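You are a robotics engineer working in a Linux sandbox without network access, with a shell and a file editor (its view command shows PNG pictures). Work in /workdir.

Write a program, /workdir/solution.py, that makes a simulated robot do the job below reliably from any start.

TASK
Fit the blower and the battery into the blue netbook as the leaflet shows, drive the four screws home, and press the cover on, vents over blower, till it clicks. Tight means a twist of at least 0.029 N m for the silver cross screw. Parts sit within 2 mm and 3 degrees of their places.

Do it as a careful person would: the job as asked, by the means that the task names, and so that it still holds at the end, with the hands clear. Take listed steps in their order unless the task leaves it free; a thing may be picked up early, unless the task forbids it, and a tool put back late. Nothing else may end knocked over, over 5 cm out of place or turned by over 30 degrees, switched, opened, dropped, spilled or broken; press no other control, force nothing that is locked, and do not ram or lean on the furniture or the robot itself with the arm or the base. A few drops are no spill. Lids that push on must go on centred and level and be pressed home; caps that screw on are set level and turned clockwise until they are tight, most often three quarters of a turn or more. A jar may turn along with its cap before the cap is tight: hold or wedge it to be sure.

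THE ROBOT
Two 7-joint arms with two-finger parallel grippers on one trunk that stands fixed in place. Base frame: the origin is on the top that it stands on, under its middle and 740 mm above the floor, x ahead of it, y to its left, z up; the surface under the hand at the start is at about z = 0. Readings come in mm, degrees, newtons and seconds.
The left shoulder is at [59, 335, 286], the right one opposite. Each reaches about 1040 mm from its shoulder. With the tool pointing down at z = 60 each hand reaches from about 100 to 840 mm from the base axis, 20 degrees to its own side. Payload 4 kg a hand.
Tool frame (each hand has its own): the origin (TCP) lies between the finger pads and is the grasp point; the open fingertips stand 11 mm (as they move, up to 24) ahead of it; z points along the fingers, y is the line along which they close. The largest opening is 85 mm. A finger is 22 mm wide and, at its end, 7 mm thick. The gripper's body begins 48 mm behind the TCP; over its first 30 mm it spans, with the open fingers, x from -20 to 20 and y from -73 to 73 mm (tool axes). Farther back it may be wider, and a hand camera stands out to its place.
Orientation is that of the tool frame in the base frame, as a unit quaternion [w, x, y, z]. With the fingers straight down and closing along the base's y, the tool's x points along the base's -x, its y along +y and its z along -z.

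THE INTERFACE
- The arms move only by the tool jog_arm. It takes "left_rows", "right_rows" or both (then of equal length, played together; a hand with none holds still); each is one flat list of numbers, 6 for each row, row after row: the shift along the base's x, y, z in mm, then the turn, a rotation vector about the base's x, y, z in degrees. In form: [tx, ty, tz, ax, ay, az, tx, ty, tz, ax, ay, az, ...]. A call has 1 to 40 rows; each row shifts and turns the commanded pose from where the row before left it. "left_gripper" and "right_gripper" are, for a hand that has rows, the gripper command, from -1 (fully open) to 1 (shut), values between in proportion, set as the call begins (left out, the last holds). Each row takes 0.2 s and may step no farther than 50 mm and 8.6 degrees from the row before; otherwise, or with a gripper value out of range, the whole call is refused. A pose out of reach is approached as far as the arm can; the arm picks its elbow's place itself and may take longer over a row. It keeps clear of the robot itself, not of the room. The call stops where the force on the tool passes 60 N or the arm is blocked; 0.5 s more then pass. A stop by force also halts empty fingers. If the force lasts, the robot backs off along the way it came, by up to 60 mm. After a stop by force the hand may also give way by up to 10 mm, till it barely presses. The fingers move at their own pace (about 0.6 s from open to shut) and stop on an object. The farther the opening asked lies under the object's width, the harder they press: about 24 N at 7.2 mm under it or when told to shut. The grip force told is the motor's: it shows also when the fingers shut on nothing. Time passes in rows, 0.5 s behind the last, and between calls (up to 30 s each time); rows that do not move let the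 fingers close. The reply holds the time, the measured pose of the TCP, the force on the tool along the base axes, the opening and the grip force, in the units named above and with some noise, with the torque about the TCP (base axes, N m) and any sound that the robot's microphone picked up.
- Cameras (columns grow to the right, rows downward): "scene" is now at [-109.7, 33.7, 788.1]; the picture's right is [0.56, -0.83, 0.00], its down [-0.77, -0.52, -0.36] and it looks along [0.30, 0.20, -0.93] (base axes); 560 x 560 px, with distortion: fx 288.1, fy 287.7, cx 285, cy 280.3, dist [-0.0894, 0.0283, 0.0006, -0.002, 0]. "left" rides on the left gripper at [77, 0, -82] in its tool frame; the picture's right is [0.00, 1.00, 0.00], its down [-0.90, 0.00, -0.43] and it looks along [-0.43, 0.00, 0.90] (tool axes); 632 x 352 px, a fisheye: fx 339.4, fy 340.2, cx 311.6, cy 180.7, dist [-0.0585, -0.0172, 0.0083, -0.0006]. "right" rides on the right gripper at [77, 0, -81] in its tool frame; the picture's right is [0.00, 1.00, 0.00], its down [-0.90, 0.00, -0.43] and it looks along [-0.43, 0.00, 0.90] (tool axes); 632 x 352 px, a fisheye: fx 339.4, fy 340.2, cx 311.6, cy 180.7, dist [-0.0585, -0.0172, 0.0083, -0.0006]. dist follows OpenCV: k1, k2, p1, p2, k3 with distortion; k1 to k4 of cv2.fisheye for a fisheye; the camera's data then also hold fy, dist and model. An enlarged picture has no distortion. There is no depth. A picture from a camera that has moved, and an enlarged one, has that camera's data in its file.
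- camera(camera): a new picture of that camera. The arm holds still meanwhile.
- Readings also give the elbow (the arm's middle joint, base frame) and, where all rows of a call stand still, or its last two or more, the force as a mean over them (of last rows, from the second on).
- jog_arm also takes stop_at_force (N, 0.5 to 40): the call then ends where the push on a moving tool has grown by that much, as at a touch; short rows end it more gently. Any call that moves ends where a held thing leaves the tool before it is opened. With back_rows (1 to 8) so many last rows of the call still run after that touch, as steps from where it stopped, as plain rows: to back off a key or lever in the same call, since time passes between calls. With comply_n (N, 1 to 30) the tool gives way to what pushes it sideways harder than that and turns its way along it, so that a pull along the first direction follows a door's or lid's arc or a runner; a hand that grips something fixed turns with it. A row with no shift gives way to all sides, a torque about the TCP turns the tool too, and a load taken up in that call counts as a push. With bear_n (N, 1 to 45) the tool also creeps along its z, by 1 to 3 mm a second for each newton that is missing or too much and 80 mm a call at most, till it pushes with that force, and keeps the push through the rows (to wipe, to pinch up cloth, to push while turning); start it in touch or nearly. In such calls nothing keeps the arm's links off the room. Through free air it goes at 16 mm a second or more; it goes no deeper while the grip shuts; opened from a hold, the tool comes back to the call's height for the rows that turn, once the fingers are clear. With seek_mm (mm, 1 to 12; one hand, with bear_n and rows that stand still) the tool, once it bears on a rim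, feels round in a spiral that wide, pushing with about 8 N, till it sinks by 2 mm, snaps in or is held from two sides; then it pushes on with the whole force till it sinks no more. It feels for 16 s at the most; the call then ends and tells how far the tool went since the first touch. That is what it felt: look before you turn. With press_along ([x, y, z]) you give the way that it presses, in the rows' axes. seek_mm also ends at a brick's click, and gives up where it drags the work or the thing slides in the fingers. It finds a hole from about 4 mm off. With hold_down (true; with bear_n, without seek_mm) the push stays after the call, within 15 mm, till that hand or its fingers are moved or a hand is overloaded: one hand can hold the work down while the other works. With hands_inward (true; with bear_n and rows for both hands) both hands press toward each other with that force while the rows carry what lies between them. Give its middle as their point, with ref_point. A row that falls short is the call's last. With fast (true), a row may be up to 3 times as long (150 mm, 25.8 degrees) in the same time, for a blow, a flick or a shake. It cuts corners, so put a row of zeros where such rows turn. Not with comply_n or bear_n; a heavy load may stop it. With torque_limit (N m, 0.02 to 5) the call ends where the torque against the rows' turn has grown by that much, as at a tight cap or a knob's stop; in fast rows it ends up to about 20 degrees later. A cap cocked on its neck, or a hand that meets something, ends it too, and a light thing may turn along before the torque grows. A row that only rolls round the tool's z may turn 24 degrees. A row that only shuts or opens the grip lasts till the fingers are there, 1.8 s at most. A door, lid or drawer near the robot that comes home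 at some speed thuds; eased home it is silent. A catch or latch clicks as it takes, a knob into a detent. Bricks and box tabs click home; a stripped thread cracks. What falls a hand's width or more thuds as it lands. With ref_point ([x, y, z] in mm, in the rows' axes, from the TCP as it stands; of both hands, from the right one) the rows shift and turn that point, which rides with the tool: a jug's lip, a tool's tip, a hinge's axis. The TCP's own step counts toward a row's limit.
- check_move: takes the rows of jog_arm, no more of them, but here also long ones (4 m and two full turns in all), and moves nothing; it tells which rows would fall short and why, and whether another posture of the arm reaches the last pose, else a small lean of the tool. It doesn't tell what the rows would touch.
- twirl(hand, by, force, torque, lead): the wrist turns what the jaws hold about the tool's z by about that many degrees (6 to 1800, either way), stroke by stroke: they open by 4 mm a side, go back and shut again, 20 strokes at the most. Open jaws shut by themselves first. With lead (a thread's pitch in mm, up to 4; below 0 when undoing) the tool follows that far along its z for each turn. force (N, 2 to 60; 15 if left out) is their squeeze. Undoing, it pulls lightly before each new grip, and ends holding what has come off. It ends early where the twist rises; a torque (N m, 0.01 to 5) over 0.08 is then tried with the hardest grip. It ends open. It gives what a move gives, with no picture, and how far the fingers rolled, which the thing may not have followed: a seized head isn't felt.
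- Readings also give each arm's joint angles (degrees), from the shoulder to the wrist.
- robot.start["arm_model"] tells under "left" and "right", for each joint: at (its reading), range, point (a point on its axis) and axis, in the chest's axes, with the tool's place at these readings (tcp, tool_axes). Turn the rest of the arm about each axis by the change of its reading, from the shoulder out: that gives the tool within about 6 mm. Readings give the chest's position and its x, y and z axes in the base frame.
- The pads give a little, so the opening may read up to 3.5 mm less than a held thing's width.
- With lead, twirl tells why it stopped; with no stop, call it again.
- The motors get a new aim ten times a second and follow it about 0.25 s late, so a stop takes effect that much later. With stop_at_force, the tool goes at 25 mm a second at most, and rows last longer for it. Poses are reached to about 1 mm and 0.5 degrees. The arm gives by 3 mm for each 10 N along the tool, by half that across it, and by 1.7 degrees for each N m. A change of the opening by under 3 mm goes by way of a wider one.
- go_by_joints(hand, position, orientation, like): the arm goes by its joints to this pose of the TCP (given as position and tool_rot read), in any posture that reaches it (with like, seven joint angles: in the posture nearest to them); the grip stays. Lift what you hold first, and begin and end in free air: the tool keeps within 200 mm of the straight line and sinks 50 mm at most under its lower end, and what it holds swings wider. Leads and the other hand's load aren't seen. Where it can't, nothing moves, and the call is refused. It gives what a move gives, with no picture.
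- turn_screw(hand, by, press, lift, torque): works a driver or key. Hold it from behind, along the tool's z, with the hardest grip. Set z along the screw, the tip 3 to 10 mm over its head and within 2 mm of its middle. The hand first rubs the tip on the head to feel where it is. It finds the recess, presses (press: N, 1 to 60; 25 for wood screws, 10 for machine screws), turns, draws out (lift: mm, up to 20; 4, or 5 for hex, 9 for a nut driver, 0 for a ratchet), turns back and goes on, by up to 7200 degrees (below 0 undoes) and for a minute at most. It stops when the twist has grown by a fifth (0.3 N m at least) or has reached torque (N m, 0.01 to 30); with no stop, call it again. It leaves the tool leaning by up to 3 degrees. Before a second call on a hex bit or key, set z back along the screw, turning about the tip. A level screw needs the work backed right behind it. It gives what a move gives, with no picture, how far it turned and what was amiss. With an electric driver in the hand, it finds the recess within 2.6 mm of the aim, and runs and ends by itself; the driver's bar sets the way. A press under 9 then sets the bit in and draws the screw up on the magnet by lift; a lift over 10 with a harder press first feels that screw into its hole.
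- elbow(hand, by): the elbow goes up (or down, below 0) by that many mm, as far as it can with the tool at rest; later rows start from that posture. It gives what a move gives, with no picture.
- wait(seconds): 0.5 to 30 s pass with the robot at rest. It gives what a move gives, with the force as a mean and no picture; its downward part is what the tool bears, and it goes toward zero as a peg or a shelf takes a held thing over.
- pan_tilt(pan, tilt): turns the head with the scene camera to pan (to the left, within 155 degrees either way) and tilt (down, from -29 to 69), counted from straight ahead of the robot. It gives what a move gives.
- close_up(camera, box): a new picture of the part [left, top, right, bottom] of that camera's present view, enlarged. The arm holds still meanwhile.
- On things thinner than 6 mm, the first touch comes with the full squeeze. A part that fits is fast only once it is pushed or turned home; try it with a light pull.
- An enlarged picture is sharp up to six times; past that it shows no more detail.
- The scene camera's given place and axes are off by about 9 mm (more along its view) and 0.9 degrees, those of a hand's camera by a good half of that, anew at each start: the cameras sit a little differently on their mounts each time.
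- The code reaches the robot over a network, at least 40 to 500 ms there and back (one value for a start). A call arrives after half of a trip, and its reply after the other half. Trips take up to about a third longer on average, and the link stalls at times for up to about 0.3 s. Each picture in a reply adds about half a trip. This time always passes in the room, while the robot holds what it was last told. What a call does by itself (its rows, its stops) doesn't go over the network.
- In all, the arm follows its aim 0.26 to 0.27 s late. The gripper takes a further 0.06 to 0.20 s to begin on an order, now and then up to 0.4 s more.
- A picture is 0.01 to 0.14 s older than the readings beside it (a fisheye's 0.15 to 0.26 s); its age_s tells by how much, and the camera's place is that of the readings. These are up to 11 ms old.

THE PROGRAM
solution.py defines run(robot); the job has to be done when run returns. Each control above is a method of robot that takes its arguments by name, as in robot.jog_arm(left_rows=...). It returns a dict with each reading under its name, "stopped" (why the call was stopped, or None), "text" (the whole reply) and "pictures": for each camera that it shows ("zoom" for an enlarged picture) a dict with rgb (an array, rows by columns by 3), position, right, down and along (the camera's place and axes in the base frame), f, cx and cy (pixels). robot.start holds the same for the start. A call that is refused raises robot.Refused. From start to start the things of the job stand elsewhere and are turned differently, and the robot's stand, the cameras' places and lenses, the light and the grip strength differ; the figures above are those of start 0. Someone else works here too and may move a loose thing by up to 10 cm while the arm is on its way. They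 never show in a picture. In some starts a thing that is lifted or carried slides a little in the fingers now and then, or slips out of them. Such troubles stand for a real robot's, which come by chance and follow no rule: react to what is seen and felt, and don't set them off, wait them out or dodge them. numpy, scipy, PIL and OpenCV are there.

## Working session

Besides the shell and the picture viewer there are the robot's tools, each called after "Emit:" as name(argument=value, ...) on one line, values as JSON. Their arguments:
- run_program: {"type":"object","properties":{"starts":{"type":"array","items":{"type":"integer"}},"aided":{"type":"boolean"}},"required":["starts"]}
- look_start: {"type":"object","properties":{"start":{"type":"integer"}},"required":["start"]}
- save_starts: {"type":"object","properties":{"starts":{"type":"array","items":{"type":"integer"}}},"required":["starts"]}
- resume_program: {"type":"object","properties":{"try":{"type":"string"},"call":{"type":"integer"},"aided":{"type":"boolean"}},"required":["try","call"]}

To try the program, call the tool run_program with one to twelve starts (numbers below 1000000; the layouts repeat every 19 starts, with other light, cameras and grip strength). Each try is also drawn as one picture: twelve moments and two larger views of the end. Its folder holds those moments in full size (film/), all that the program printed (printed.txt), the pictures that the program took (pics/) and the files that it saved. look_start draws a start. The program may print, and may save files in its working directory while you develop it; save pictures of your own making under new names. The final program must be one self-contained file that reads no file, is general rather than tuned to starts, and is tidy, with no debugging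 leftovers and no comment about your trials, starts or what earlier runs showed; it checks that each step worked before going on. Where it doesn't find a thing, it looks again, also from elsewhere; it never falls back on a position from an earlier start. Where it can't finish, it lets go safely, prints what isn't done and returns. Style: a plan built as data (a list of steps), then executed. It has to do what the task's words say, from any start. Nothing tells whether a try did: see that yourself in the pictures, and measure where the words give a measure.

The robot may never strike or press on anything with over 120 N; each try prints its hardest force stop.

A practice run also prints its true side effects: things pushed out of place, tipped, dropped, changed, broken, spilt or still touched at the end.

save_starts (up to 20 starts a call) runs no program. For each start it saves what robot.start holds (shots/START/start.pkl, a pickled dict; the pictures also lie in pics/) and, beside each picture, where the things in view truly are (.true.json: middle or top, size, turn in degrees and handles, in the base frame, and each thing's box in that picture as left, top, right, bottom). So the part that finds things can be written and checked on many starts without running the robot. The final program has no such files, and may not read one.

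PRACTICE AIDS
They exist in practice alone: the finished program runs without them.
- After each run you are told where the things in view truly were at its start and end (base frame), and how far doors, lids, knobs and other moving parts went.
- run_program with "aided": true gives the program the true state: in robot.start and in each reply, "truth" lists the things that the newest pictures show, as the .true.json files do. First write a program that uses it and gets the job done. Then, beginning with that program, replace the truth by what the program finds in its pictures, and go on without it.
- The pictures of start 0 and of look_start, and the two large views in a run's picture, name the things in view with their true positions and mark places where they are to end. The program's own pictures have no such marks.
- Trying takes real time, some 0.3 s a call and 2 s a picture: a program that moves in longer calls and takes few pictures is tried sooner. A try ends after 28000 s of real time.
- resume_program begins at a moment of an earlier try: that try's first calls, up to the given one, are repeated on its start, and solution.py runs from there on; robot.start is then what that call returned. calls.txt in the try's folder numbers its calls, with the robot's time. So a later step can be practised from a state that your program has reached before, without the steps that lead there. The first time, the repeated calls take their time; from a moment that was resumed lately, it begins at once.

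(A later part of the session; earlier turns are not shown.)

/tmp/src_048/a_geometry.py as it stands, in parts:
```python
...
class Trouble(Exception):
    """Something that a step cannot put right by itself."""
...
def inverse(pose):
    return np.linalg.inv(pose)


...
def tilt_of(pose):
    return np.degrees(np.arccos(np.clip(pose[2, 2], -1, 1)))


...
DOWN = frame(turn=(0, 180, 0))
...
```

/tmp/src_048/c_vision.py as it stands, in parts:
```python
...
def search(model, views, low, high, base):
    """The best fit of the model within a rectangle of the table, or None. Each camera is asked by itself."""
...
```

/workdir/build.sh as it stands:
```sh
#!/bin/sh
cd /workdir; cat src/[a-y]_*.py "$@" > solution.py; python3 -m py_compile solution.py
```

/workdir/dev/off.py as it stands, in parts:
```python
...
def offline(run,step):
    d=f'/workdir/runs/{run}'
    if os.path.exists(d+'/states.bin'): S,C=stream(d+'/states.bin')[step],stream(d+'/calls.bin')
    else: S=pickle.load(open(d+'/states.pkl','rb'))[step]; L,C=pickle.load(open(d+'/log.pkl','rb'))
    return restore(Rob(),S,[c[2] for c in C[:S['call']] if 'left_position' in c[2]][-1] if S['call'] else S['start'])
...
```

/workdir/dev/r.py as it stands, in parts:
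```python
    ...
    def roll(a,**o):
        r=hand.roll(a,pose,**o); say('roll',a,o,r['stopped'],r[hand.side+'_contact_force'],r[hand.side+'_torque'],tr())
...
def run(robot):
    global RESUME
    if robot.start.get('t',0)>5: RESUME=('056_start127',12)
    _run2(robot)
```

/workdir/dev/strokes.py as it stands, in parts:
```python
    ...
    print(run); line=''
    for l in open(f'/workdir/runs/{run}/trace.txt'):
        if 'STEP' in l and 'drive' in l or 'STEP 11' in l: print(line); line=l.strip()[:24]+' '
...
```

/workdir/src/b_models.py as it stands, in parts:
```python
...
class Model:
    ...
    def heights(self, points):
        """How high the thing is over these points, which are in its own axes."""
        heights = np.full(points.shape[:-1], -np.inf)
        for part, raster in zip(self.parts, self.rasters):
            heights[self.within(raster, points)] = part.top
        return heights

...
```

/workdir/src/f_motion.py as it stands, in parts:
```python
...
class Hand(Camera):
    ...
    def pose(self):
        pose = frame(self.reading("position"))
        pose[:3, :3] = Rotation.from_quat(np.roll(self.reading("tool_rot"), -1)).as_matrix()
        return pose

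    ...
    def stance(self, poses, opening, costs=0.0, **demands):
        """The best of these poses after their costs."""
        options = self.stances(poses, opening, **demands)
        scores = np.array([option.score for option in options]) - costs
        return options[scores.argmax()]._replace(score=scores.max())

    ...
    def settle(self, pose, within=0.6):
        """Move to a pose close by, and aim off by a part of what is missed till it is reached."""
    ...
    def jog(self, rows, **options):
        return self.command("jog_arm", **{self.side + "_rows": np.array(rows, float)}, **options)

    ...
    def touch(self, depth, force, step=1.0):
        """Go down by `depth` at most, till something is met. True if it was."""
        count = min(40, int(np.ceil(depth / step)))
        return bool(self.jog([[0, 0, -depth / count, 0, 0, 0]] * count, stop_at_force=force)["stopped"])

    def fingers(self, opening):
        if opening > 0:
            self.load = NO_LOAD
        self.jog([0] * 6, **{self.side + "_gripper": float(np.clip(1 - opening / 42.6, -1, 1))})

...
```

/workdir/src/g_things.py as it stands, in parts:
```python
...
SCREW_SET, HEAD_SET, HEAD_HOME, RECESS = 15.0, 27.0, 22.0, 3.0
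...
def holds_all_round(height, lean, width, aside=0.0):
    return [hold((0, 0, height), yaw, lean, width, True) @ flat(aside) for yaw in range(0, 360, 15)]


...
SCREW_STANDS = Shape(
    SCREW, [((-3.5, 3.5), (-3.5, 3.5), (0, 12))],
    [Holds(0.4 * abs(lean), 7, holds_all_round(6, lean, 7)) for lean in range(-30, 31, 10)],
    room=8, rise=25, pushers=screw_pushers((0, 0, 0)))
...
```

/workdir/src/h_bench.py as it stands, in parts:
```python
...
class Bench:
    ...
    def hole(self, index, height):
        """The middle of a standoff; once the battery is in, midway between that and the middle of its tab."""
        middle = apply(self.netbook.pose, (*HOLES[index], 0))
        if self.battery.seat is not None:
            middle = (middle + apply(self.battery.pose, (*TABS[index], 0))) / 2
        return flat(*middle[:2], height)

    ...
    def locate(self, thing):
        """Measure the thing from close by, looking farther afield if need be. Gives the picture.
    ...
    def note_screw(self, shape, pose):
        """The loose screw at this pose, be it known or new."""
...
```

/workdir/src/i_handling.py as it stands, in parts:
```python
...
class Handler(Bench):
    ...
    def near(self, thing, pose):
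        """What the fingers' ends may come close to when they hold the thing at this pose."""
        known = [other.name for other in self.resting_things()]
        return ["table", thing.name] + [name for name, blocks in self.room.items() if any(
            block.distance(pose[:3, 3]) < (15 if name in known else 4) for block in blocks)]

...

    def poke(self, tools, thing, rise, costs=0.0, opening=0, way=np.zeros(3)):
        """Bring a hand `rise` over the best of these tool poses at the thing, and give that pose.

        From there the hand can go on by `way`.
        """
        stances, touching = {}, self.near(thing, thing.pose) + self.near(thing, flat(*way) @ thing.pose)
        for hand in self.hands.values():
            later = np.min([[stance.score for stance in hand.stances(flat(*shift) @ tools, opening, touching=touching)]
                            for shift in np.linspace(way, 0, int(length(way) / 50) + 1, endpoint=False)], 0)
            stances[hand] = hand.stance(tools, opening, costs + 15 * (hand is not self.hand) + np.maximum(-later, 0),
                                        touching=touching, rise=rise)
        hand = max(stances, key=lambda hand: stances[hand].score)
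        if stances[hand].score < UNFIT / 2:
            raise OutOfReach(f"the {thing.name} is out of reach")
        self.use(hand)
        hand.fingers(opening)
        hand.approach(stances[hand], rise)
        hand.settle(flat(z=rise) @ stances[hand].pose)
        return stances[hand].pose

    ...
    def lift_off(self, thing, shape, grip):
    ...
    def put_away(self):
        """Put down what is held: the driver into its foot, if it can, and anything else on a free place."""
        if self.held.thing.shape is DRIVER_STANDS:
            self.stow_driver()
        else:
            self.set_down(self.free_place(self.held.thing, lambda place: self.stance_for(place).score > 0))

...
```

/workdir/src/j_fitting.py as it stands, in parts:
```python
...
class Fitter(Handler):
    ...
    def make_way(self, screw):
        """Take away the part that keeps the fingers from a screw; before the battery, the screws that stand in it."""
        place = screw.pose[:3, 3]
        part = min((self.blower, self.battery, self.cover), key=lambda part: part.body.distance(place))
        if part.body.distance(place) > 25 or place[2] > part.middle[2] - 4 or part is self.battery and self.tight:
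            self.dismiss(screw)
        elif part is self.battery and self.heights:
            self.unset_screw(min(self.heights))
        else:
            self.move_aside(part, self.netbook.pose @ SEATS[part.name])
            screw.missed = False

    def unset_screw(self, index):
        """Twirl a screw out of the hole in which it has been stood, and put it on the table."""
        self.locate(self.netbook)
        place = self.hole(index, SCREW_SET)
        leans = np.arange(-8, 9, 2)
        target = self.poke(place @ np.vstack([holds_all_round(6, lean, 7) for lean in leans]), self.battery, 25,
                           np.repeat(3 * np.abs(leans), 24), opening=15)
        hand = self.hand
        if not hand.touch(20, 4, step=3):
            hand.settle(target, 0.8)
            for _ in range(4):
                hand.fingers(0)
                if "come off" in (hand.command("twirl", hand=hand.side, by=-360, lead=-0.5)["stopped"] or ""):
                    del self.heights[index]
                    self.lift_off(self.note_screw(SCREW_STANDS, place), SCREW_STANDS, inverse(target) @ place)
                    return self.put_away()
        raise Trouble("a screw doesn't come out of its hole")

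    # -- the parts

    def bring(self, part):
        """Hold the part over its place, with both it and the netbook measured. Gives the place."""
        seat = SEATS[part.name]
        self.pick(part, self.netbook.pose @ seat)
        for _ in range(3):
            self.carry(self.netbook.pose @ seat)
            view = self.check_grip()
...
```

```bash
cd /workdir; ls runs | tail -2; cut -c1-330 runs/057_start127/trace.txt
```

```text
056_start139
057_start127
[3 p1 t425]   search NETBOOK [p0] -> Fit([234.6, -51.4, 0.0, -90.2, 0.0] 0.90 0.81)
[4 p1 t427]   jog {'left_gripper': 0.647887323943662} [264.0, -33.0, 243.8, -150.2, 155.2] j3,7 [2.0, 118.0] open 14.8 [0.0, -0.4, -0.7] [0.0, 0.01, 0.0] 
[8 p2 t432] [('netboo', [278.0, 34.0, 14.0], -90.0, 0), ('flat n', [191.0, -51.0, 15.0], -90.0, 0), ('silver', [175.0, 56.0, 21.0], -54.0, 0), ('blue n', [235.0, -51.0, 13.0], -90.0, 0)]
[10 p2 t435]   jog {'left_gripper': 0.647887323943662} [175.4, 55.7, 50.8, -135.1, 179.9] j3,7 [-1.0, 66.0] open 14.8 [-0.5, 0.1, -0.2] [-0.01, -0.01, 0.02] 
[13 p2 t438]   jog {'left_gripper': 1.0} [174.2, 55.6, 45.8, -135.1, 179.9] j3,7 [-3.0, 64.0] open 7.2 [-0.9, 0.2, 1.4] [0.08, 0.01, 0.03] 
[13 p2 t438] grip 7.2 [-0.9  0.2  1.4] [0.08 0.01 0.03]
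[13 p2 t438] TRIAL 0
[16 p3 t441] pull 3 0.0 7.2 [0.0, 0.1, 0.7] [0.08, -0.05, 0.02] stopped in row 2 (le [('netboo', [279.0, 34.0, 14.0], -90.0, 0), ('flat n', [192.0, -51.0, 15.0], -90.0, 0), ('silver', [175.0, 56.0, 21.0], -54.0, 0), ('blue n', [235.0, -51.0, 13.0], -90.0, 0)]
[17 p3 t442]   jog {'left_gripper': 0.647887323943662} [174.3, 55.7, 45.7, -135.1, 179.9] j3,7 [-3.0, 63.0] open 14.8 [0.1, 0.4, 0.4] [0.03, -0.02, -0.03] 
[18 p3 t443]   jog {'left_gripper': 1.0} [174.3, 55.7, 45.8, -135.1, 179.9] j3,7 [-3.0, 63.0] open 7.1 [0.2, -0.3, 0.3] [0.01, 0.01, -0.01] 
[18 p3 t443] grip 7.1 [ 0.2 -0.3  0.3] [ 0.01  0.01 -0.01]
[18 p3 t443] TRIAL 1
[21 p4 t446] pull 6 7.4 7.1 [0.1, -0.9, -4.8] [0.01, -0.01, 0.04]  [('netboo', [279.0, 34.0, 21.0], -90.0, 2), ('flat n', [192.0, -51.0, 19.0], -90.0, 2), ('silver', [176.0, 56.0, 28.0], -57.0, 2), ('blue n', [235.0, -51.0, 17.0], -90.0, 2)]
[21 p4 t446] CAME OFF 1
[24 p5 t449] [('netboo', [279.0, 33.0, 28.0], -90.0, 4), ('flat n', [192.0, -51.0, 24.0], -90.0, 4), ('silver', [176.0, 55.0, 37.0], -59.0, 4), ('blue n', [235.0, -51.0, 22.0], -90.0, 4)] 7.1
[26 p5 t451] set again [174.2, 55.7, 48.4, -135.1, 179.9] [175.0, 55.6, 45.6, -135.0, 180.0]
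[27 p5 t452]   jog {'left_gripper': 0.647887323943662} [175.2, 55.1, 48.4, -135.1, 179.9] j3,7 [-5.0, 61.0] open 14.4 [-0.5, 0.9, -0.5] [0.03, -0.02, -0.01] 
[29 p5 t454]   jog {'left_gripper': 1.0} [174.6, 55.6, 46.0, -135.1, 179.9] j3,7 [-5.0, 61.0] open 7.0 [-2.0, 1.3, 1.0] [0.02, 0.03, -0.01] 
[29 p5 t454] grip 7.0 [-2.   1.3  1. ] [ 0.02  0.03 -0.01]
[29 p5 t454] TRIAL 2
[32 p6 t458] roll 45 {'torque_limit': 0.2} None [-0.4, 0.1, 0.0] [0.0, -0.03, 0.0] [('netboo', [279.0, 34.0, 14.0], -90.0, 0), ('flat n', [192.0, -51.0, 15.0], -90.0, 0), ('silver', [175.0, 56.0, 21.0], -55.0, 0), ('blue n', [235.0, -51.0, 13.0], -90.0, 0)]
[35 p7 t460] pull 3 0.0 7.0 [0.2, 1.2, -1.0] [0.03, 0.01, -0.02] stopped in row 3 (le [('netboo', [279.0, 34.0, 14.0], -90.0, 0), ('flat n', [192.0, -51.0, 15.0], -90.0, 0), ('silver', [175.0, 56.0, 21.0], -55.0, 0), ('blue n', [235.0, -51.0, 13.0], -90.0, 0)]
[36 p7 t462]   jog {'left_gripper': 0.647887323943662} [175.2, 55.4, 46.5, -90.1, 179.8] j3,7 [6.0, 32.0] open 15.2 [1.0, 0.1, 0.1] [0.0, -0.04, 0.01] 
[38 p7 t466]   jog {'left_gripper': 1.0} [174.7, 55.6, 46.3, -135.0, 180.0] j3,7 [2.0, 72.0] open 7.2 [-1.8, 0.8, -0.6] [0.02, 0.06, 0.02] 
[38 p7 t466] grip 7.2 [-1.8  0.8 -0.6] [0.02 0.06 0.02]
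[38 p7 t466] TRIAL 3
[41 p8 t469] roll -45 {'torque_limit': 0.1} None [-2.9, 2.3, 0.5] [0.07, 0.02, 0.02] [('netboo', [279.0, 34.0, 14.0], -90.0, 0), ('flat n', [192.0, -51.0, 15.0], -90.0, 0), ('silver', [175.0, 56.0, 21.0], -100.0, 0), ('blue n', [235.0, -51.0, 13.0], -90.0, 0)]
[44 p9 t473] roll 90 {'torque_limit': 0.2} None [0.1, -0.7, 0.8] [0.0, 0.02, 0.02] [('netboo', [279.0, 34.0, 14.0], -90.0, 0), ('flat n', [192.0, -51.0, 15.0], -90.0, 0), ('silver', [175.0, 56.0, 21.0], -10.0, 0), ('blue n', [235.0, -51.0, 13.0], -90.0, 0)]
[47 p10 t476] pull 3 5.8 7.2 [-1.4, 0.2, 0.7] [0.01, -0.02, 0.0]  [('netboo', [279.0, 34.0, 14.0], -90.0, 0), ('flat n', [192.0, -51.0, 15.0], -90.0, 0), ('silver', [175.0, 55.0, 26.0], -10.0, 0), ('blue n', [235.0, -51.0, 13.0], -90.0, 0)]
[47 p10 t476] CAME OFF 3
[48 p10 t479]    TRUE silver cross screw [175.0, 56.0, 34.0] -10.0 0 
[50 p11 t479] [('netboo', [279.0, 34.0, 14.0], -90.0, 0), ('flat n', [192.0, -51.0, 15.0], -90.0, 0), ('silver', [175.0, 56.0, 34.0], -10.0, 0), ('blue n', [235.0, -51.0, 13.0], -90.0, 0)] 7.2
[52 p11 t484] set again [174.8, 55.5, 46.5, -134.8, 180.0] [175.0, 55.6, 45.6, -135.0, 180.0]
[53 p11 t486]   jog {'left_gripper': 0.647887323943662} [175.0, 54.5, 46.8, -134.8, 180.0] j3,7 [14.0, 88.0] open 14.7 [0.7, 0.1, 0.2] [0.02, 0.03, 0.01] 
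[55 p11 t488]   jog {'left_gripper': 1.0} [174.7, 56.0, 45.9, -135.0, 179.9] j3,7 [13.0, 89.0] open 7.3 [-2.2, 0.5, 0.3] [-0.04, 0.02, 0.01] 
[55 p11 t488] grip 7.3 [-2.2  0.5  0.3] [-0.04  0.02  0.01]
[55 p11 t488] TRIAL 4
[55 p11 t490]    TRUE silver cross screw [175.0, 56.0, 24.0] 6.0 1 
[56 p11 t490] [-0.6  0.   0.2] [ 0.01 -0.01 -0.03]
[59 p12 t493] pull 3 6.1 7.3 [0.2, -0.3, -0.6] [-0.01, -0.03, 0.02]  [('netboo', [279.0, 34.0, 14.0], -90.0, 0), ('flat n', [192.0, -51.0, 15.0], -90.0, 0), ('silver', [175.0, 56.0, 30.0], 6.0, 1), ('blue n', [235.0, -51.0, 13.0], -90.0, 0)]
[59 p12 t493] CAME OFF 4
[60 p12 t496]    TRUE silver cross screw [175.0, 57.0, 39.0] 6.0 1 
[62 p13 t496] [('netboo', [279.0, 34.0, 14.0], -90.0, 0), ('flat n', [192.0, -51.0, 15.0], -90.0, 0), ('silver', [175.0, 57.0, 39.0], 6.0, 1), ('blue n', [235.0, -51.0, 13.0], -90.0, 0)] 7.3
[64 p13 t503] set again [174.6, 55.3, 46.2, -134.8, 179.9] [175.0, 55.6, 45.6, -135.0, 180.0]
[65 p13 t504]   jog {'left_gripper': 0.647887323943662} [174.7, 55.2, 47.2, -135.0, 179.9] j3,7 [33.0, 112.0] open 15.2 [0.1, 0.8, 0.1] [-0.02, -0.02, -0.01] 
[67 p13 t506]   jog {'left_gripper': 1.0} [174.9, 55.3, 46.1, -134.9, 179.7] j3,7 [33.0, 112.0] open 7.0 [-0.3, -0.1, 0.7] [-0.01, 0.04, -0.02] 
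[67 p13 t506] grip 7.0 [-0.3 -0.1  0.7] [-0.01  0.04 -0.02]
[67 p13 t506] TRIAL 5
[70 p14 t527] twirl {'by': -120, 'lead': -0.5, 'force': 50, 'torque': 0.3} it has come off its thread and is still held None 7.0 stopped: it has come off its thread and is still held [('netboo', [278.0, 34.0, 14.0], -90.0, 0), ('flat n', [191.0, -51.0, 15.0], -90.0, 0), ('silver', [175.0, 55.0, 27.0], -71.0, 0), ('blue n', [235.
[70 p14 t527] CAME OFF 5
[73 p15 t529] [('netboo', [278.0, 34.0, 14.0], -90.0, 0), ('flat n', [191.0, -51.0, 15.0], -90.0, 0), ('silver', [175.0, 55.0, 35.0], -71.0, 0), ('blue n', [235.0, -51.0, 13.0], -90.0, 0)] 7.0
[73 p15 t530]    TRUE silver cross screw [173.0, 53.0, 24.0] -71.0 0 
[77 p15 t533] set again [175.2, 55.3, 50.9, -135.0, 179.8] [175.0, 55.6, 45.6, -135.0, 180.0]
[77 p15 t534]    TRUE silver cross screw [172.0, 60.0, 21.0] -73.0 81 
[78 p15 t534]   jog {'left_gripper': 0.647887323943662} [175.1, 55.5, 50.9, -135.0, 179.7] j3,7 [21.0, 96.0] open 14.8 [-0.4, -0.4, 0.1] [-0.03, 0.02, 0.06] 
[79 p15 t536]    TRUE silver cross screw [172.0, 61.0, 20.0] 130.0 107 
[80 p15 t537]    TRUE silver cross screw [174.0, 60.0, 20.0] 0.0 90 
[81 p15 t537]   jog {'left_gripper': 1.0} [175.2, 57.0, 46.8, -135.0, 179.7] j3,7 [22.0, 100.0] open 0.3 [0.5, 2.6, 5.0] [0.1, -0.02, -0.04] 
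[81 p15 t537] grip 0.3 [0.5 2.6 5. ] [ 0.1  -0.02 -0.04]
[81 p15 t537] TRIAL 6
[84 p16 t541] twirl {'by': -120, 'lead': -2, 'force': 30} the jaws are shut, and hold nothing None 0.3 stopped: the jaws are shut, and hold nothing [('netboo', [278.0, 34.0, 14.0], -90.0, 0), ('flat n', [191.0, -52.0, 15.0], -90.0, 0), ('silver', [174.0, 60.0, 20.0], 3.0, 93), ('blue n', [235.0, -51.0, 13.0], -90.0, 0)]
[85 p16 t542]   jog {'left_gripper': 0.647887323943662} [175.3, 56.5, 47.5, -135.0, 179.8] j3,7 [22.0, 100.0] open 14.5 [-0.4, -0.1, -0.1] [0.0, 0.02, -0.01] 
[87 p16 t544]   jog {'left_gripper': 1.0} [174.9, 55.5, 46.2, -135.0, 180.0] j3,7 [22.0, 100.0] open 0.2 [0.1, 0.5, -0.2] [-0.04, 0.02, -0.01] 
[87 p16 t544] grip 0.2 [ 0.1  0.5 -0.2] [-0.04  0.02 -0.01]
[87 p16 t544] TRIAL 7
[90 p17 t547] twirl {'by': 120, 'lead': 0.5, 'force': 30} the jaws are shut, and hold nothing None 0.2 stopped: the jaws are shut, and hold nothing [('netboo', [278.0, 34.0, 14.0], -90.0, 0), ('flat n', [192.0, -52.0, 15.0], -90.0, 0), ('silver', [172.0, 60.0, 20.0], 4.0, 90), ('blue n', [235.0, -51.0, 13.0], -90.0, 0)]
[93 p18 t550] twirl {'by': -240, 'lead': -0.7, 'force': 30} the jaws are shut, and hold nothing None 0.2 stopped: the jaws are shut, and hold nothing [('netboo', [278.0, 34.0, 14.0], -90.0, 0), ('flat n', [192.0, -52.0, 15.0], -90.0, 0), ('silver', [172.0, 60.0, 20.0], 4.0, 90), ('blue n', [235.0, -51.0, 13.0], -90.0, 0)]
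[94 p18 t552]   jog {'left_gripper': 0.647887323943662} [175.0, 55.4, 46.9, -135.0, 180.0] j3,7 [22.0, 100.0] open 14.8 [0.7, -0.8, 1.9] [-0.01, 0.01, 0.01] 
[97 p19 t554] [('netboo', [278.0, 34.0, 14.0], -90.0, 0), ('flat n', [191.0, -52.0, 15.0], -90.0, 0), ('silver', [171.0, 61.0, 20.0], 1.0, 111), ('blue n', [235.0, -51.0, 13.0], -90.0, 0)]
[97 p19 t554] HALT
[97 p19 t554] END wall 344 cpu 3 MB 247 {'go_by_joints': (23, 24), 'wait': (19, 16), 'close_up': (19, 20), 'jog_arm': (32, 44), 'twirl': (4, 20)}
```

```bash
cd /workdir; python3 - <<'E'
def sub(path,a,b):
    s=open(path).read(); assert s.count(a)==1,(path,a,s.count(a)); open(path,'w').write(s.replace(a,b))
s=open('src/j_fitting.py').read()
a=s.index('    def unset_screw'); b=s.index('    # -- the parts')
s=s[:a]+'''    def unset_screw(self, index):
        """Take a screw out of the hole in which it has been stood: a little turn in and a longer one back free it."""
        self.locate(self.netbook)
        place, leans = self.hole(index, SCREW_SET), np.arange(-8, 9, 2)
        tools = place @ np.array([holds_all_round(6, lean, 7) for lean in leans])
        costs = np.repeat(3 * np.abs(leans), tools.shape[1])
        target = self.poke(tools.reshape(-1, 4, 4), self.battery, 25, costs, opening=15, stroke=90)
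        hand = self.hand
        for _ in range(0 if hand.touch(20, 4, step=3) else 3):
            hand.settle(target, 0.8)
            hand.roll(-45, place)
            hand.fingers(0)
            hand.roll(-45, place, torque_limit=0.1)
            hand.roll(90, place, torque_limit=0.2)
            if hand.opening > 5 and not hand.jog([[0, 0, 1, 0, 0, 0]] * 6, stop_at_force=3)["stopped"]:
                del self.heights[index]
                self.lift_off(self.note_screw(SCREW_STANDS, place), SCREW_STANDS, inverse(target) @ place)
                return self.put_away()
            hand.fingers(15)
        raise Trouble("a screw doesn't come out of its hole")

'''+s[b:]
open('src/j_fitting.py','w').write(s)
sub('src/i_handling.py','opening=0, way=np.zeros(3)):','opening=0, way=np.zeros(3), stroke=0):')
sub('src/i_handling.py','''        From there the hand can go on by `way`.
''','''        From there the hand can go on by `way`, or turn clockwise by `stroke`.
''')
sub('src/i_handling.py','''                                        touching=touching, rise=rise)
        hand = max(stances''','''                                        touching=touching, rise=rise, stroke=stroke)
        hand = max(stances''')
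E
cat dev/off.py; cd dev; cat > t4.py <<'E'
from off import *
for run,step in (('056_start139',None),('056_start127',12),('056_start133',40)):
    if step is None:
        import re
        L=open(f'/workdir/runs/{run}/trace.txt').read().splitlines()
        k=next(i for i,l in enumerate(L) if 'unset_screw' in l and 'TROUBLE' in l)
        step=int([re.search(r'STEP (\d+)',l)[1] for l in L[:k] if 'STEP' in l][-1])
    f=offline(run,step)
    for index in range(4):
        place, leans = f.hole(index, SCREW_SET), np.arange(-8, 9, 2)
        tools = place @ np.array([holds_all_round(6, lean, 7) for lean in leans])
        costs = np.repeat(3 * np.abs(leans), tools.shape[1]); t=time.time()
        st=[h.stance(tools.reshape(-1,4,4),15,costs,touching=f.near(f.battery,f.battery.pose),rise=25,stroke=90) for h in f.hands.values()]
        print(run,index,[(round(s.score),round(tilt_of(s.pose@DOWN))) for s in st],round(time.time()-t,1))
E
python3 t4.py
```

```text
from v import *
import types,re
_h=open('/workdir/dev/hooks.py').read()
import pickle as _pk
_Fitter=Fitter
exec(_h[_h.index('SHAPES={'):_h.index('def snapshot')]); exec(_h[_h.index('def _unbox'):_h.index('STATES={}')])
class Rob:
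    Refused=RuntimeError
def offline(run,step):
    d=f'/workdir/runs/{run}'
    if os.path.exists(d+'/states.bin'): S,C=stream(d+'/states.bin')[step],stream(d+'/calls.bin')
    else: S=pickle.load(open(d+'/states.pkl','rb'))[step]; L,C=pickle.load(open(d+'/log.pkl','rb'))
    return restore(Rob(),S,[c[2] for c in C[:S['call']] if 'left_position' in c[2]][-1] if S['call'] else S['start'])
def why(f,hand,pose,opening,touching):
    q,sp=hand.linkage.solve(pose,0); room=dict(f.room); out={}
    for k,v in room.items():
        f.room.clear(); f.room[k]=v; out[k]=round(float(hand.clearance(q,opening,touching=touching,alone=True)[0]))
    f.room.clear(); base=hand.clearance(q,opening,alone=True)[0]; f.room.update(room)
    return q[0].round(),sp.round(),round(base),{k:v for k,v in out.items() if v<min(8,base-1)}
056_start139 0 [(2, 8), (-1000, 0)] 0.0
056_start139 1 [(29, 0), (-1000, 0)] 0.3
056_start139 2 [(32, 0), (-1000, 0)] 0.4
056_start139 3 [(31, 0), (-1000, 0)] 0.4
056_start127 0 [(31, 0), (29, 0)] 0.8
056_start127 1 [(27, 0), (27, 0)] 0.8
056_start127 2 [(30, 0), (30, 0)] 0.7
056_start127 3 [(-4, 8), (30, 0)] 0.4
056_start133 0 [(30, 0), (-1000, 0)] 0.3
056_start133 1 [(27, 0), (4, 8)] 0.4
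056_start133 2 [(31, 0), (31, 0)] 0.7
056_start133 3 [(31, 0), (31, 0)] 0.7
```

```bash
cd /workdir; ./build.sh dev/hooks.py; cp -r src /tmp/src_058
```

```text
(no output)
```

Emit:
run_program(starts=[140,141,142,143,144,145,146,147,148,149])

```text
start 140: the program ran to its end; ended at 1918 s after 908 calls; force stops 0; side effects: none; picture: runs/058_start140/film.png
truly, at the start (base frame, mm): netbook blower middle [274.0, -62.0, 4.0], turned -69.0 degrees; flat netbook battery middle [292.0, 101.0, 17.0], turned 3.0 degrees; silver cross screw middle [148.0, -191.0, 6.0], turned -155.0 degrees; silver cross screw middle [139.0, 288.0, 6.0], turned 70.0 degrees; silver cross screw middle [157.0, 255.0, 6.0], turned 145.0 degrees; silver cross screw middle [263.0, 37.0, 6.0], turned 92.0 degrees; blue netbook cover middle [150.0, 629.0, 23.0], turned 58.0 degrees; green cross screwdriver middle [382.0, -16.0, 70.0], turned -91.0 degrees; screwdriver foot middle [381.0, -16.0, 20.0], turned -91.0 degrees; battery rest middle [292.0, 94.0, 6.0], turned 3.0 degrees; leaflet middle [543.0, 325.0, 133.0], turned -93.0 degrees; screw rail middle [200.0, -35.0, 9.0], turned -90.0 degrees; blue netbook middle [285.0, 300.0, 13.0], turned -90.0 degrees; new case fan middle [220.0, -200.0, 5.0], turned -90.0 degrees
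truly, at the end (base frame, mm): netbook blower middle [329.0, 386.0, 14.0], turned -90.0 degrees; flat netbook battery middle [242.0, 302.0, 15.0], turned -90.0 degrees; silver cross screw middle [225.0, 408.0, 16.0], turned 29.0 degrees; silver cross screw middle [268.0, 361.0, 16.0], turned 78.0 degrees; silver cross screw middle [268.0, 241.0, 16.0], turned 47.0 degrees; blue netbook cover middle [285.0, 301.0, 26.0], turned -90.0 degrees
All steps are done.

start 141: the program ran to its end; ended at 1922 s after 943 calls; force stops 0; side effects: none; picture: runs/058_start141/film.png
truly, at the start (base frame, mm): netbook blower middle [319.0, -76.0, 4.0], turned -86.0 degrees; flat netbook battery middle [288.0, 90.0, 17.0], turned -2.0 degrees; silver cross screw middle [33.0, -94.0, 6.0], turned 172.0 degrees; silver cross screw middle [419.0, -93.0, 6.0], turned 48.0 degrees; silver cross screw middle [21.0, 171.0, 6.0], turned 132.0 degrees; silver cross screw middle [147.0, 111.0, 6.0], turned -129.0 degrees; blue netbook cover middle [212.0, 687.0, 23.0], turned 86.0 degrees; green cross screwdriver middle [485.0, -5.0, 70.0], turned -120.0 degrees; battery rest middle [287.0, 83.0, 6.0], turned -2.0 degrees; screwdriver foot middle [484.0, -5.0, 20.0], turned -120.0 degrees; leaflet middle [567.0, 350.0, 133.0], turned -101.0 degrees; screw rail middle [200.0, -35.0, 9.0], turned -90.0 degrees; blue netbook middle [285.0, 300.0, 13.0], turned -90.0 degrees; new case fan middle [220.0, -200.0, 5.0], turned -90.0 degrees
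truly, at the end (base frame, mm): netbook blower middle [329.0, 386.0, 14.0], turned -90.0 degrees; flat netbook battery middle [242.0, 302.0, 15.0], turned -90.0 degrees; silver cross screw middle [268.0, 362.0, 16.0], turned 88.0 degrees; silver cross screw middle [225.0, 409.0, 16.0], turned 66.0 degrees; silver cross screw middle [225.0, 195.0, 16.0], turned -64.0 degrees; blue netbook cover middle [285.0, 302.0, 26.0], turned -90.0 degrees
All steps are done.

start 142: the program ran to its end; ended at 2606 s after 1244 calls; force stops 0; side effects: none; picture: runs/058_start142/film.png
truly, at the start (base frame, mm): netbook blower middle [332.0, -416.0, 4.0], turned -170.0 degrees; flat netbook battery middle [290.0, -208.0, 17.0], turned 0.0 degrees; silver cross screw middle [293.0, -290.0, 6.0], turned 127.0 degrees; silver cross screw middle [130.0, -159.0, 6.0], turned -174.0 degrees; silver cross screw middle [348.0, -266.0, 6.0], turned -69.0 degrees; silver cross screw middle [219.0, -442.0, 6.0], turned -132.0 degrees; blue netbook cover middle [317.0, 408.0, 22.0], turned -33.0 degrees; green cross screwdriver middle [384.0, -334.0, 70.0], turned -86.0 degrees; leaflet middle [536.0, -69.0, 133.0], turned -92.0 degrees; blue netbook middle [285.0, 0.0, 13.0], turned -90.0 degrees; screwdriver foot middle [383.0, -334.0, 20.0], turned -86.0 degrees; screw rail middle [200.0, -335.0, 9.0], turned -90.0 degrees; new case fan middle [220.0, -500.0, 5.0], turned -90.0 degrees; leaflet middle [479.0, -700.0, 133.0], turned -90.0 degrees; mini computer lid middle [265.0, -670.0, 63.0], turned -90.0 degrees; mini computer middle [265.0, -670.0, 29.0], turned -90.0 degrees
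truly, at the end (base frame, mm): netbook blower middle [327.0, 86.0, 14.0], turned -90.0 degrees; flat netbook battery middle [241.0, 1.0, 15.0], turned -90.0 degrees; silver cross screw middle [267.0, -59.0, 16.0], turned 93.0 degrees; silver cross screw middle [224.0, 108.0, 16.0], turned 151.0 degrees; silver cross screw middle [267.0, 61.0, 16.0], turned -84.0 degrees; silver cross screw middle [224.0, -106.0, 16.0], turned -138.0 degrees; blue netbook cover middle [284.0, 1.0, 26.0], turned -90.0 degrees
All steps are done.

start 143: the program ran to its end; ended at 2188 s after 1067 calls; force stops 0; side effects: none; picture: runs/058_start143/film.png
truly, at the start (base frame, mm): netbook blower middle [280.0, -166.0, 4.0], turned -112.0 degrees; flat netbook battery middle [310.0, -14.0, 17.0], turned -2.0 degrees; silver cross screw middle [140.0, -233.0, 6.0], turned -142.0 degrees; silver cross screw middle [145.0, 137.0, 6.0], turned -123.0 degrees; silver cross screw middle [101.0, 13.0, 6.0], turned -18.0 degrees; blue netbook cover middle [288.0, 483.0, 22.0], turned -167.0 degrees; green cross screwdriver middle [392.0, -143.0, 70.0], turned -73.0 degrees; leaflet middle [583.0, 167.0, 133.0], turned -96.0 degrees; screwdriver foot middle [391.0, -143.0, 20.0], turned -73.0 degrees; battery rest middle [310.0, -21.0, 6.0], turned -2.0 degrees; cover rest middle [320.0, 551.0, 10.0], turned 101.0 degrees; screw rail middle [200.0, -135.0, 9.0], turned -90.0 degrees; blue netbook middle [285.0, 200.0, 13.0], turned -90.0 degrees; new case fan middle [220.0, -300.0, 5.0], turned -90.0 degrees
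truly, at the end (base frame, mm): netbook blower middle [328.0, 286.0, 14.0], turned -90.0 degrees; flat netbook battery middle [241.0, 202.0, 15.0], turned -90.0 degrees; blue netbook cover middle [284.0, 201.0, 26.0], turned -90.0 degrees
All steps are done.

start 144: the program ran to its end; ended at 1662 s after 816 calls; force stops 0; side effects: none; picture: runs/058_start144/film.png
truly, at the start (base frame, mm): netbook blower middle [236.0, -112.0, 4.0], turned 178.0 degrees; flat netbook battery middle [220.0, -20.0, 17.0], turned -2.0 degrees; silver cross screw middle [307.0, -188.0, 6.0], turned 29.0 degrees; silver cross screw middle [97.0, 78.0, 6.0], turned -174.0 degrees; silver cross screw middle [225.0, -190.0, 6.0], turned -124.0 degrees; silver cross screw middle [259.0, -194.0, 6.0], turned 154.0 degrees; blue netbook cover middle [284.0, 574.0, 23.0], turned 74.0 degrees; green cross screwdriver middle [403.0, -119.0, 70.0], turned -113.0 degrees; screwdriver foot middle [403.0, -119.0, 20.0], turned -113.0 degrees; leaflet middle [482.0, 154.0, 133.0], turned -86.0 degrees; battery rest middle [220.0, -27.0, 6.0], turned -2.0 degrees; blue netbook middle [235.0, 200.0, 13.0], turned -90.0 degrees; screw rail middle [150.0, -135.0, 9.0], turned -90.0 degrees
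truly, at the end (base frame, mm): netbook blower middle [296.0, 287.0, 14.0], turned -90.0 degrees; flat netbook battery middle [210.0, 202.0, 15.0], turned -90.0 degrees; silver cross screw middle [194.0, 94.0, 16.0], turned -6.0 degrees; silver cross screw middle [193.0, 308.0, 16.0], turned 91.0 degrees; silver cross screw middle [236.0, 262.0, 16.0], turned -157.0 degrees; silver cross screw middle [237.0, 142.0, 16.0], turned 123.0 degrees; blue netbook cover middle [254.0, 202.0, 26.0], turned -90.0 degrees
All steps are done.

start 145: the program ran to its end; ended at 1762 s after 795 calls; force stops 0; side effects: none; picture: runs/058_start145/film.png
truly, at the start (base frame, mm): netbook blower middle [280.0, -200.0, 4.0], turned 124.0 degrees; flat netbook battery middle [271.0, -13.0, 17.0], turned -2.0 degrees; silver cross screw middle [100.0, 222.0, 6.0], turned 160.0 degrees; silver cross screw middle [145.0, 178.0, 6.0], turned -16.0 degrees; silver cross screw middle [219.0, -222.0, 6.0], turned -89.0 degrees; blue netbook cover middle [260.0, 551.0, 23.0], turned 142.0 degrees; green cross screwdriver middle [379.0, -148.0, 70.0], turned -110.0 degrees; leaflet middle [547.0, 128.0, 133.0], turned -84.0 degrees; cover rest middle [266.0, 475.0, 10.0], turned 78.0 degrees; screwdriver foot middle [378.0, -148.0, 20.0], turned -110.0 degrees; blue netbook middle [285.0, 200.0, 13.0], turned -90.0 degrees; screw rail middle [200.0, -135.0, 9.0], turned -90.0 degrees
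truly, at the end (base frame, mm): blue netbook cover middle [286.0, 202.0, 26.0], turned -90.0 degrees
All steps are done.

start 146: the program ran to its end; ended at 1848 s after 932 calls; force stops 0; side effects: none; picture: runs/058_start146/film.png
truly, at the start (base frame, mm): netbook blower middle [46.0, -99.0, 4.0], turned 17.0 degrees; flat netbook battery middle [240.0, -258.0, 17.0], turned 0.0 degrees; silver cross screw middle [221.0, -372.0, 6.0], turned 117.0 degrees; silver cross screw middle [66.0, -106.0, 14.0], turned -100.0 degrees; silver cross screw middle [194.0, -444.0, 6.0], turned -3.0 degrees; blue netbook cover middle [300.0, 289.0, 23.0], turned -153.0 degrees; leaflet middle [493.0, -153.0, 133.0], turned -90.0 degrees; green cross screwdriver middle [351.0, -342.0, 70.0], turned -92.0 degrees; blue netbook middle [235.0, -50.0, 13.0], turned -90.0 degrees; leaflet middle [429.0, -750.0, 133.0], turned -90.0 degrees; screwdriver foot middle [350.0, -342.0, 20.0], turned -92.0 degrees; cover rest middle [355.0, 231.0, 10.0], turned 105.0 degrees; mini computer lid middle [215.0, -720.0, 63.0], turned -90.0 degrees; new case fan middle [170.0, -550.0, 5.0], turned -90.0 degrees; mini computer middle [215.0, -720.0, 29.0], turned -90.0 degrees; screw rail middle [150.0, -385.0, 9.0], turned -90.0 degrees
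truly, at the end (base frame, mm): netbook blower middle [279.0, 36.0, 14.0], turned -90.0 degrees; flat netbook battery middle [192.0, -48.0, 15.0], turned -90.0 degrees; silver cross screw middle [218.0, 11.0, 16.0], turned 25.0 degrees; silver cross screw middle [176.0, 58.0, 16.0], turned -142.0 degrees; silver cross screw middle [175.0, -156.0, 16.0], turned -48.0 degrees; blue netbook cover middle [235.0, -49.0, 26.0], turned -90.0 degrees
All steps are done.

start 147: the program ran to its end; ended at 1622 s after 890 calls; force stops 0; side effects: none; picture: runs/058_start147/film.png
truly, at the start (base frame, mm): netbook blower middle [99.0, 207.0, 4.0], turned -108.0 degrees; flat netbook battery middle [301.0, -16.0, 17.0], turned 1.0 degrees; silver cross screw middle [116.0, -124.0, 6.0], turned 141.0 degrees; silver cross screw middle [138.0, -73.0, 6.0], turned 162.0 degrees; silver cross screw middle [470.0, -119.0, 6.0], turned 26.0 degrees; silver cross screw middle [126.0, 104.0, 6.0], turned 89.0 degrees; blue netbook cover middle [240.0, 584.0, 23.0], turned 24.0 degrees; green cross screwdriver middle [312.0, -106.0, 70.0], turned -88.0 degrees; leaflet middle [560.0, 124.0, 133.0], turned -84.0 degrees; battery rest middle [301.0, -23.0, 6.0], turned 1.0 degrees; screwdriver foot middle [311.0, -106.0, 20.0], turned -87.0 degrees; blue netbook middle [285.0, 200.0, 13.0], turned -90.0 degrees; cover rest middle [264.0, 519.0, 10.0], turned 87.0 degrees; screw rail middle [200.0, -135.0, 9.0], turned -90.0 degrees; new case fan middle [220.0, -300.0, 5.0], turned -90.0 degrees
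truly, at the end (base frame, mm): netbook blower middle [329.0, 288.0, 14.0], turned -90.0 degrees; flat netbook battery middle [243.0, 203.0, 15.0], turned -90.0 degrees; silver cross screw middle [269.0, 263.0, 16.0], turned -11.0 degrees; silver cross screw middle [225.0, 96.0, 16.0], turned -9.0 degrees; silver cross screw middle [226.0, 310.0, 16.0], turned 52.0 degrees; blue netbook cover middle [286.0, 203.0, 26.0], turned -90.0 degrees
All steps are done.

start 148: the program ran to its end; ended at 1683 s after 878 calls; force stops 0; side effects: none; picture: runs/058_start148/film.png
truly, at the start (base frame, mm): netbook blower middle [241.0, 69.0, 4.0], turned 56.0 degrees; flat netbook battery middle [238.0, 230.0, 17.0], turned -1.0 degrees; silver cross screw middle [104.0, 154.0, 6.0], turned 103.0 degrees; silver cross screw middle [229.0, 139.0, 6.0], turned -122.0 degrees; silver cross screw middle [21.0, 231.0, 6.0], turned 95.0 degrees; blue netbook cover middle [98.0, 770.0, 22.0], turned -154.0 degrees; green cross screwdriver middle [381.0, 130.0, 70.0], turned -103.0 degrees; screwdriver foot middle [380.0, 131.0, 20.0], turned -103.0 degrees; leaflet middle [514.0, 465.0, 133.0], turned -87.0 degrees; screw rail middle [150.0, 115.0, 9.0], turned -90.0 degrees; new case fan middle [170.0, -50.0, 5.0], turned -90.0 degrees; leaflet middle [429.0, -250.0, 133.0], turned -90.0 degrees; mini computer lid middle [215.0, -220.0, 63.0], turned -90.0 degrees; mini computer middle [215.0, -220.0, 29.0], turned -90.0 degrees; blue netbook middle [235.0, 450.0, 13.0], turned -90.0 degrees; knurled thumb screw middle [156.0, -279.0, 63.0], turned -90.0 degrees
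truly, at the end (base frame, mm): netbook blower middle [300.0, 535.0, 14.0], turned -90.0 degrees; flat netbook battery middle [213.0, 451.0, 15.0], turned -90.0 degrees; silver cross screw middle [196.0, 343.0, 16.0], turned -55.0 degrees; silver cross screw middle [239.0, 390.0, 16.0], turned -113.0 degrees; silver cross screw middle [239.0, 510.0, 16.0], turned 106.0 degrees; blue netbook cover middle [256.0, 450.0, 26.0], turned -90.0 degrees
All steps are done.

start 149: the program ran to its end; ended at 2654 s after 1342 calls; force stops 0; side effects: nb foot was pushed out of place; picture: runs/058_start149/film.png
truly, at the start (base frame, mm): netbook blower middle [238.0, 30.0, 4.0], turned -90.0 degrees; flat netbook battery middle [256.0, 136.0, 17.0], turned 1.0 degrees; silver cross screw middle [272.0, -25.0, 6.0], turned 26.0 degrees; silver cross screw middle [86.0, -129.0, 6.0], turned 19.0 degrees; silver cross screw middle [112.0, 93.0, 6.0], turned 154.0 degrees; silver cross screw middle [243.0, 18.0, 14.0], turned 37.0 degrees; blue netbook cover middle [197.0, 723.0, 23.0], turned -133.0 degrees; green cross screwdriver middle [353.0, 35.0, 70.0], turned -118.0 degrees; screwdriver foot middle [353.0, 36.0, 20.0], turned -118.0 degrees; leaflet middle [526.0, 353.0, 133.0], turned -83.0 degrees; battery rest middle [256.0, 129.0, 6.0], turned 1.0 degrees; cover rest middle [217.0, 660.0, 10.0], turned 113.0 degrees; blue netbook middle [235.0, 350.0, 13.0], turned -90.0 degrees; screw rail middle [150.0, 15.0, 9.0], turned -90.0 degrees; new case fan middle [170.0, -150.0, 5.0], turned -90.0 degrees; leaflet middle [429.0, -350.0, 133.0], turned -90.0 degrees
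truly, at the end (base frame, mm): netbook blower middle [298.0, 437.0, 14.0], turned -90.0 degrees; flat netbook battery middle [212.0, 352.0, 15.0], turned -90.0 degrees; silver cross screw middle [237.0, 412.0, 16.0], turned -5.0 degrees; silver cross screw middle [194.0, 459.0, 16.0], turned 98.0 degrees; silver cross screw middle [238.0, 292.0, 16.0], turned 31.0 degrees; blue netbook cover middle [197.0, 723.0, 23.0], turned -133.0 degrees
Stopped (raise the hand clear and empty it: the screwdriver is not in its foot). Not done: pick up the fallen screwdriver; put the screwdriver back; lay the cover on; press the cover till it clicks.
```

```bash
cd /workdir; for s in 140 141 142 143 144 145 146 147 148 149; do echo == $s; grep "TROUBLE\|CRASH\|heard\|END wall" runs/058_start$s/trace.txt | cut -c1-200 | head -24; done
```

```text
== 140
[664 p117 t1385] TROUBLE Trouble('the screwdriver has slid in the fingers') at drive_screw
[892 p154 t1887]    !! jog_arm heard: snap
[908 p155 t1918] END wall 1823 cpu 65 MB 478 {'go_by_joints': (385, 513), 'pan_tilt': (1, 1), 'camera': (1, 1), 'close_up': (155, 179), 'wait': (134, 107), 'jog_arm': (232, 892)}
== 141
[171 p44 t330] TROUBLE Trouble('a screw is not where it was') at locate_screw < sight < pick < set_screw
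[287 p62 t523] TROUBLE Trouble('a screw is not where it was') at locate_screw < sight < pick < set_screw
[298 p65 t538] TROUBLE Trouble('a screw is not where it was') at locate_screw < sight < pick < set_screw
[309 p68 t553] TROUBLE Trouble('a screw is not where it was') at locate_screw < sight < pick < set_screw
[325 p74 t574] TROUBLE Trouble("the screw 8 doesn't rest as it seemed to") at pick < set_screw
[926 p160 t1892]    !! jog_arm heard: snap
[942 p161 t1922] END wall 1774 cpu 117 MB 482 {'go_by_joints': (411, 569), 'pan_tilt': (1, 1), 'camera': (1, 1), 'close_up': (161, 173), 'wait': (137, 95), 'jog_arm': (231, 741)}
== 142
[353 p71 t651] TROUBLE Trouble('the screwdriver has slid in the fingers') at drive_screw
[355 p71 t656] TROUBLE Trouble('the held thing slipped out of the fingers') at command < _cmded < go < hop < travel < face < face < view_of < locate < stow_driver < put_away < recover
[361 p73 t663] TROUBLE Trouble('the screwdriver is not in its foot') at check_foot < recover
[412 p84 t784]    !! go_by_joints heard: thud
[421 p86 t799] TROUBLE Trouble('the screwdriver is not in its foot') at check_foot < stow_driver < retrieve_driver
[568 p109 t1116] TROUBLE Trouble('the screwdriver has slid in the fingers') at drive_screw
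[611 p115 t1196] TROUBLE Trouble('the held thing slipped out of the fingers') at command < _cmded < go < hop < travel < approach < drive_screw
[825 p149 t1675] TROUBLE Trouble('the screwdriver has slid in the fingers') at drive_screw
[1227 p213 t2580]    !! jog_arm heard: snap
[1241 p214 t2606] END wall 2297 cpu 118 MB 476 {'go_by_joints': (525, 694), 'pan_tilt': (1, 1), 'camera': (1, 1), 'close_up': (214, 251), 'wait': (193, 152), 'jog_arm': (307, 1003)}
== 143
[135 p39 t255] TROUBLE Trouble('a screw is not where it was') at locate_screw < sight < pick < set_screw
[149 p45 t275] TROUBLE Trouble("the screw 4 doesn't rest as it seemed to") at pick < set_screw
[258 p59 t502] TROUBLE Trouble("the screw 4 doesn't rest as it seemed to") at pick < set_screw
[589 p108 t1173] TROUBLE Trouble('the screwdriver has slid in the fingers') at drive_screw
[756 p135 t1520] TROUBLE Trouble('the screwdriver has slid in the fingers') at drive_screw
[1051 p182 t2158]    !! jog_arm heard: snap
[1066 p183 t2188] END wall 1988 cpu 83 MB 469 {'go_by_joints': (441, 588), 'pan_tilt': (1, 1), 'camera': (1, 1), 'close_up': (183, 213), 'wait': (159, 127), 'jog_arm': (281, 907)}
== 144
[801 p139 t1632]    !! jog_arm heard: snap
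[816 p140 t1662] END wall 1719 cpu 88 MB 478 {'go_by_joints': (328, 433), 'pan_tilt': (1, 1), 'camera': (1, 1), 'close_up': (140, 165), 'wait': (119, 90), 'jog_arm': (227, 865)}
== 145
[779 p137 t1728]    !! jog_arm heard: snap
[795 p138 t1762] END wall 1657 cpu 64 MB 477 {'go_by_joints': (320, 436), 'pan_tilt': (1, 1), 'camera': (1, 1), 'close_up': (138, 174), 'wait': (117, 99), 'jog_arm': (218, 825)}
== 146
[113 p36 t216] TROUBLE Trouble('the held thing slipped out of the fingers') at command < _cmded < go < hop < travel < approach < carry < bring < fit_part
[829 p146 t1642] TROUBLE Trouble('the held thing slipped out of the fingers') at command < _cmded < look < view_of < locate < stow_driver
[918 p160 t1821]    !! jog_arm heard: snap
[932 p161 t1848] END wall 1747 cpu 90 MB 479 {'go_by_joints': (379, 478), 'pan_tilt': (1, 1), 'camera': (1, 1), 'close_up': (161, 187), 'wait': (141, 100), 'jog_arm': (249, 817)}
== 147
[183 p44 t291] TROUBLE Trouble('a screw is not where it was') at locate_screw < sight < pick < set_screw
[197 p50 t305] TROUBLE Trouble("the screw 5 doesn't rest as it seemed to") at pick < set_screw
[872 p152 t1594]    !! jog_arm heard: snap
[889 p153 t1622] END wall 1589 cpu 82 MB 470 {'go_by_joints': (370, 422), 'pan_tilt': (1, 0), 'camera': (1, 1), 'close_up': (153, 164), 'wait': (129, 87), 'jog_arm': (235, 765)}
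== 148
[137 p41 t262] TROUBLE Trouble('a screw is not where it was') at locate_screw < sight < pick < move_aside < pick < bring < fit_part
[862 p149 t1655]    !! jog_arm heard: snap
[878 p150 t1683] END wall 1645 cpu 76 MB 479 {'go_by_joints': (373, 473), 'pan_tilt': (1, 1), 'camera': (1, 1), 'close_up': (150, 158), 'wait': (129, 87), 'jog_arm': (224, 791)}
== 149
[160 p42 t302] TROUBLE Trouble('the held thing slipped out of the fingers') at command < _cmded < go < hop < travel < approach < carry < bring < fit_part
[311 p66 t546] TROUBLE Trouble('a screw is not where it was') at locate_screw < sight < pick < set_screw
[327 p72 t565] TROUBLE Trouble("the screw 5 doesn't rest as it seemed to") at pick < set_screw
[349 p74 t607] TROUBLE Trouble('the held thing slipped out of the fingers') at command < _cmded < go < hop < travel < approach < carry < set_down < stand_stray
[384 p82 t667] TROUBLE Trouble('the held thing slipped out of the fingers') at command < _cmded < go < hop < travel < approach < carry < set_down < stand_stray
[401 p88 t687] TROUBLE Trouble("the screw 7 doesn't rest as it seemed to") at pick < set_screw
[422 p90 t735]    !! go_by_joints heard: thud
[422 p90 t735] TROUBLE Trouble('the held thing slipped out of the fingers') at command < _cmded < go < hop < travel < approach < carry < set_down < stand_stray
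[636 p120 t1133] TROUBLE Trouble('the screwdriver has slid in the fingers') at drive_screw
[1132 p197 t2120] TROUBLE Trouble('the held thing slipped out of the fingers') at command < _cmded < go < hop < travel < approach < carry < stow_driver
[1196 p208 t2264] TROUBLE Trouble("the screwdriver doesn't go into its foot") at stow_driver < retrieve_driver
[1233 p214 t2372] TROUBLE Trouble("the screwdriver doesn't go into its foot") at stow_driver < put_away < recover
[1271 p220 t2481] TROUBLE Trouble("the screwdriver doesn't go into its foot") at stow_driver < put_away < recover
[1307 p226 t2588] TROUBLE Trouble("the screwdriver doesn't go into its foot") at stow_driver < put_away < recover
[1329 p230 t2637] TROUBLE Trouble('the held thing slipped out of the fingers') at command < _cmded < jog < _jogged < touch < feel < stow_driver < put_away < recover
[1339 p232 t2648] TROUBLE Trouble('the screwdriver is not in its foot') at check_foot < recover
[1342 p232 t2654] END wall 2462 cpu 146 MB 478 {'go_by_joints': (564, 718), 'pan_tilt': (1, 1), 'camera': (1, 1), 'close_up': (232, 248), 'wait': (202, 136), 'jog_arm': (342, 1148)}
```

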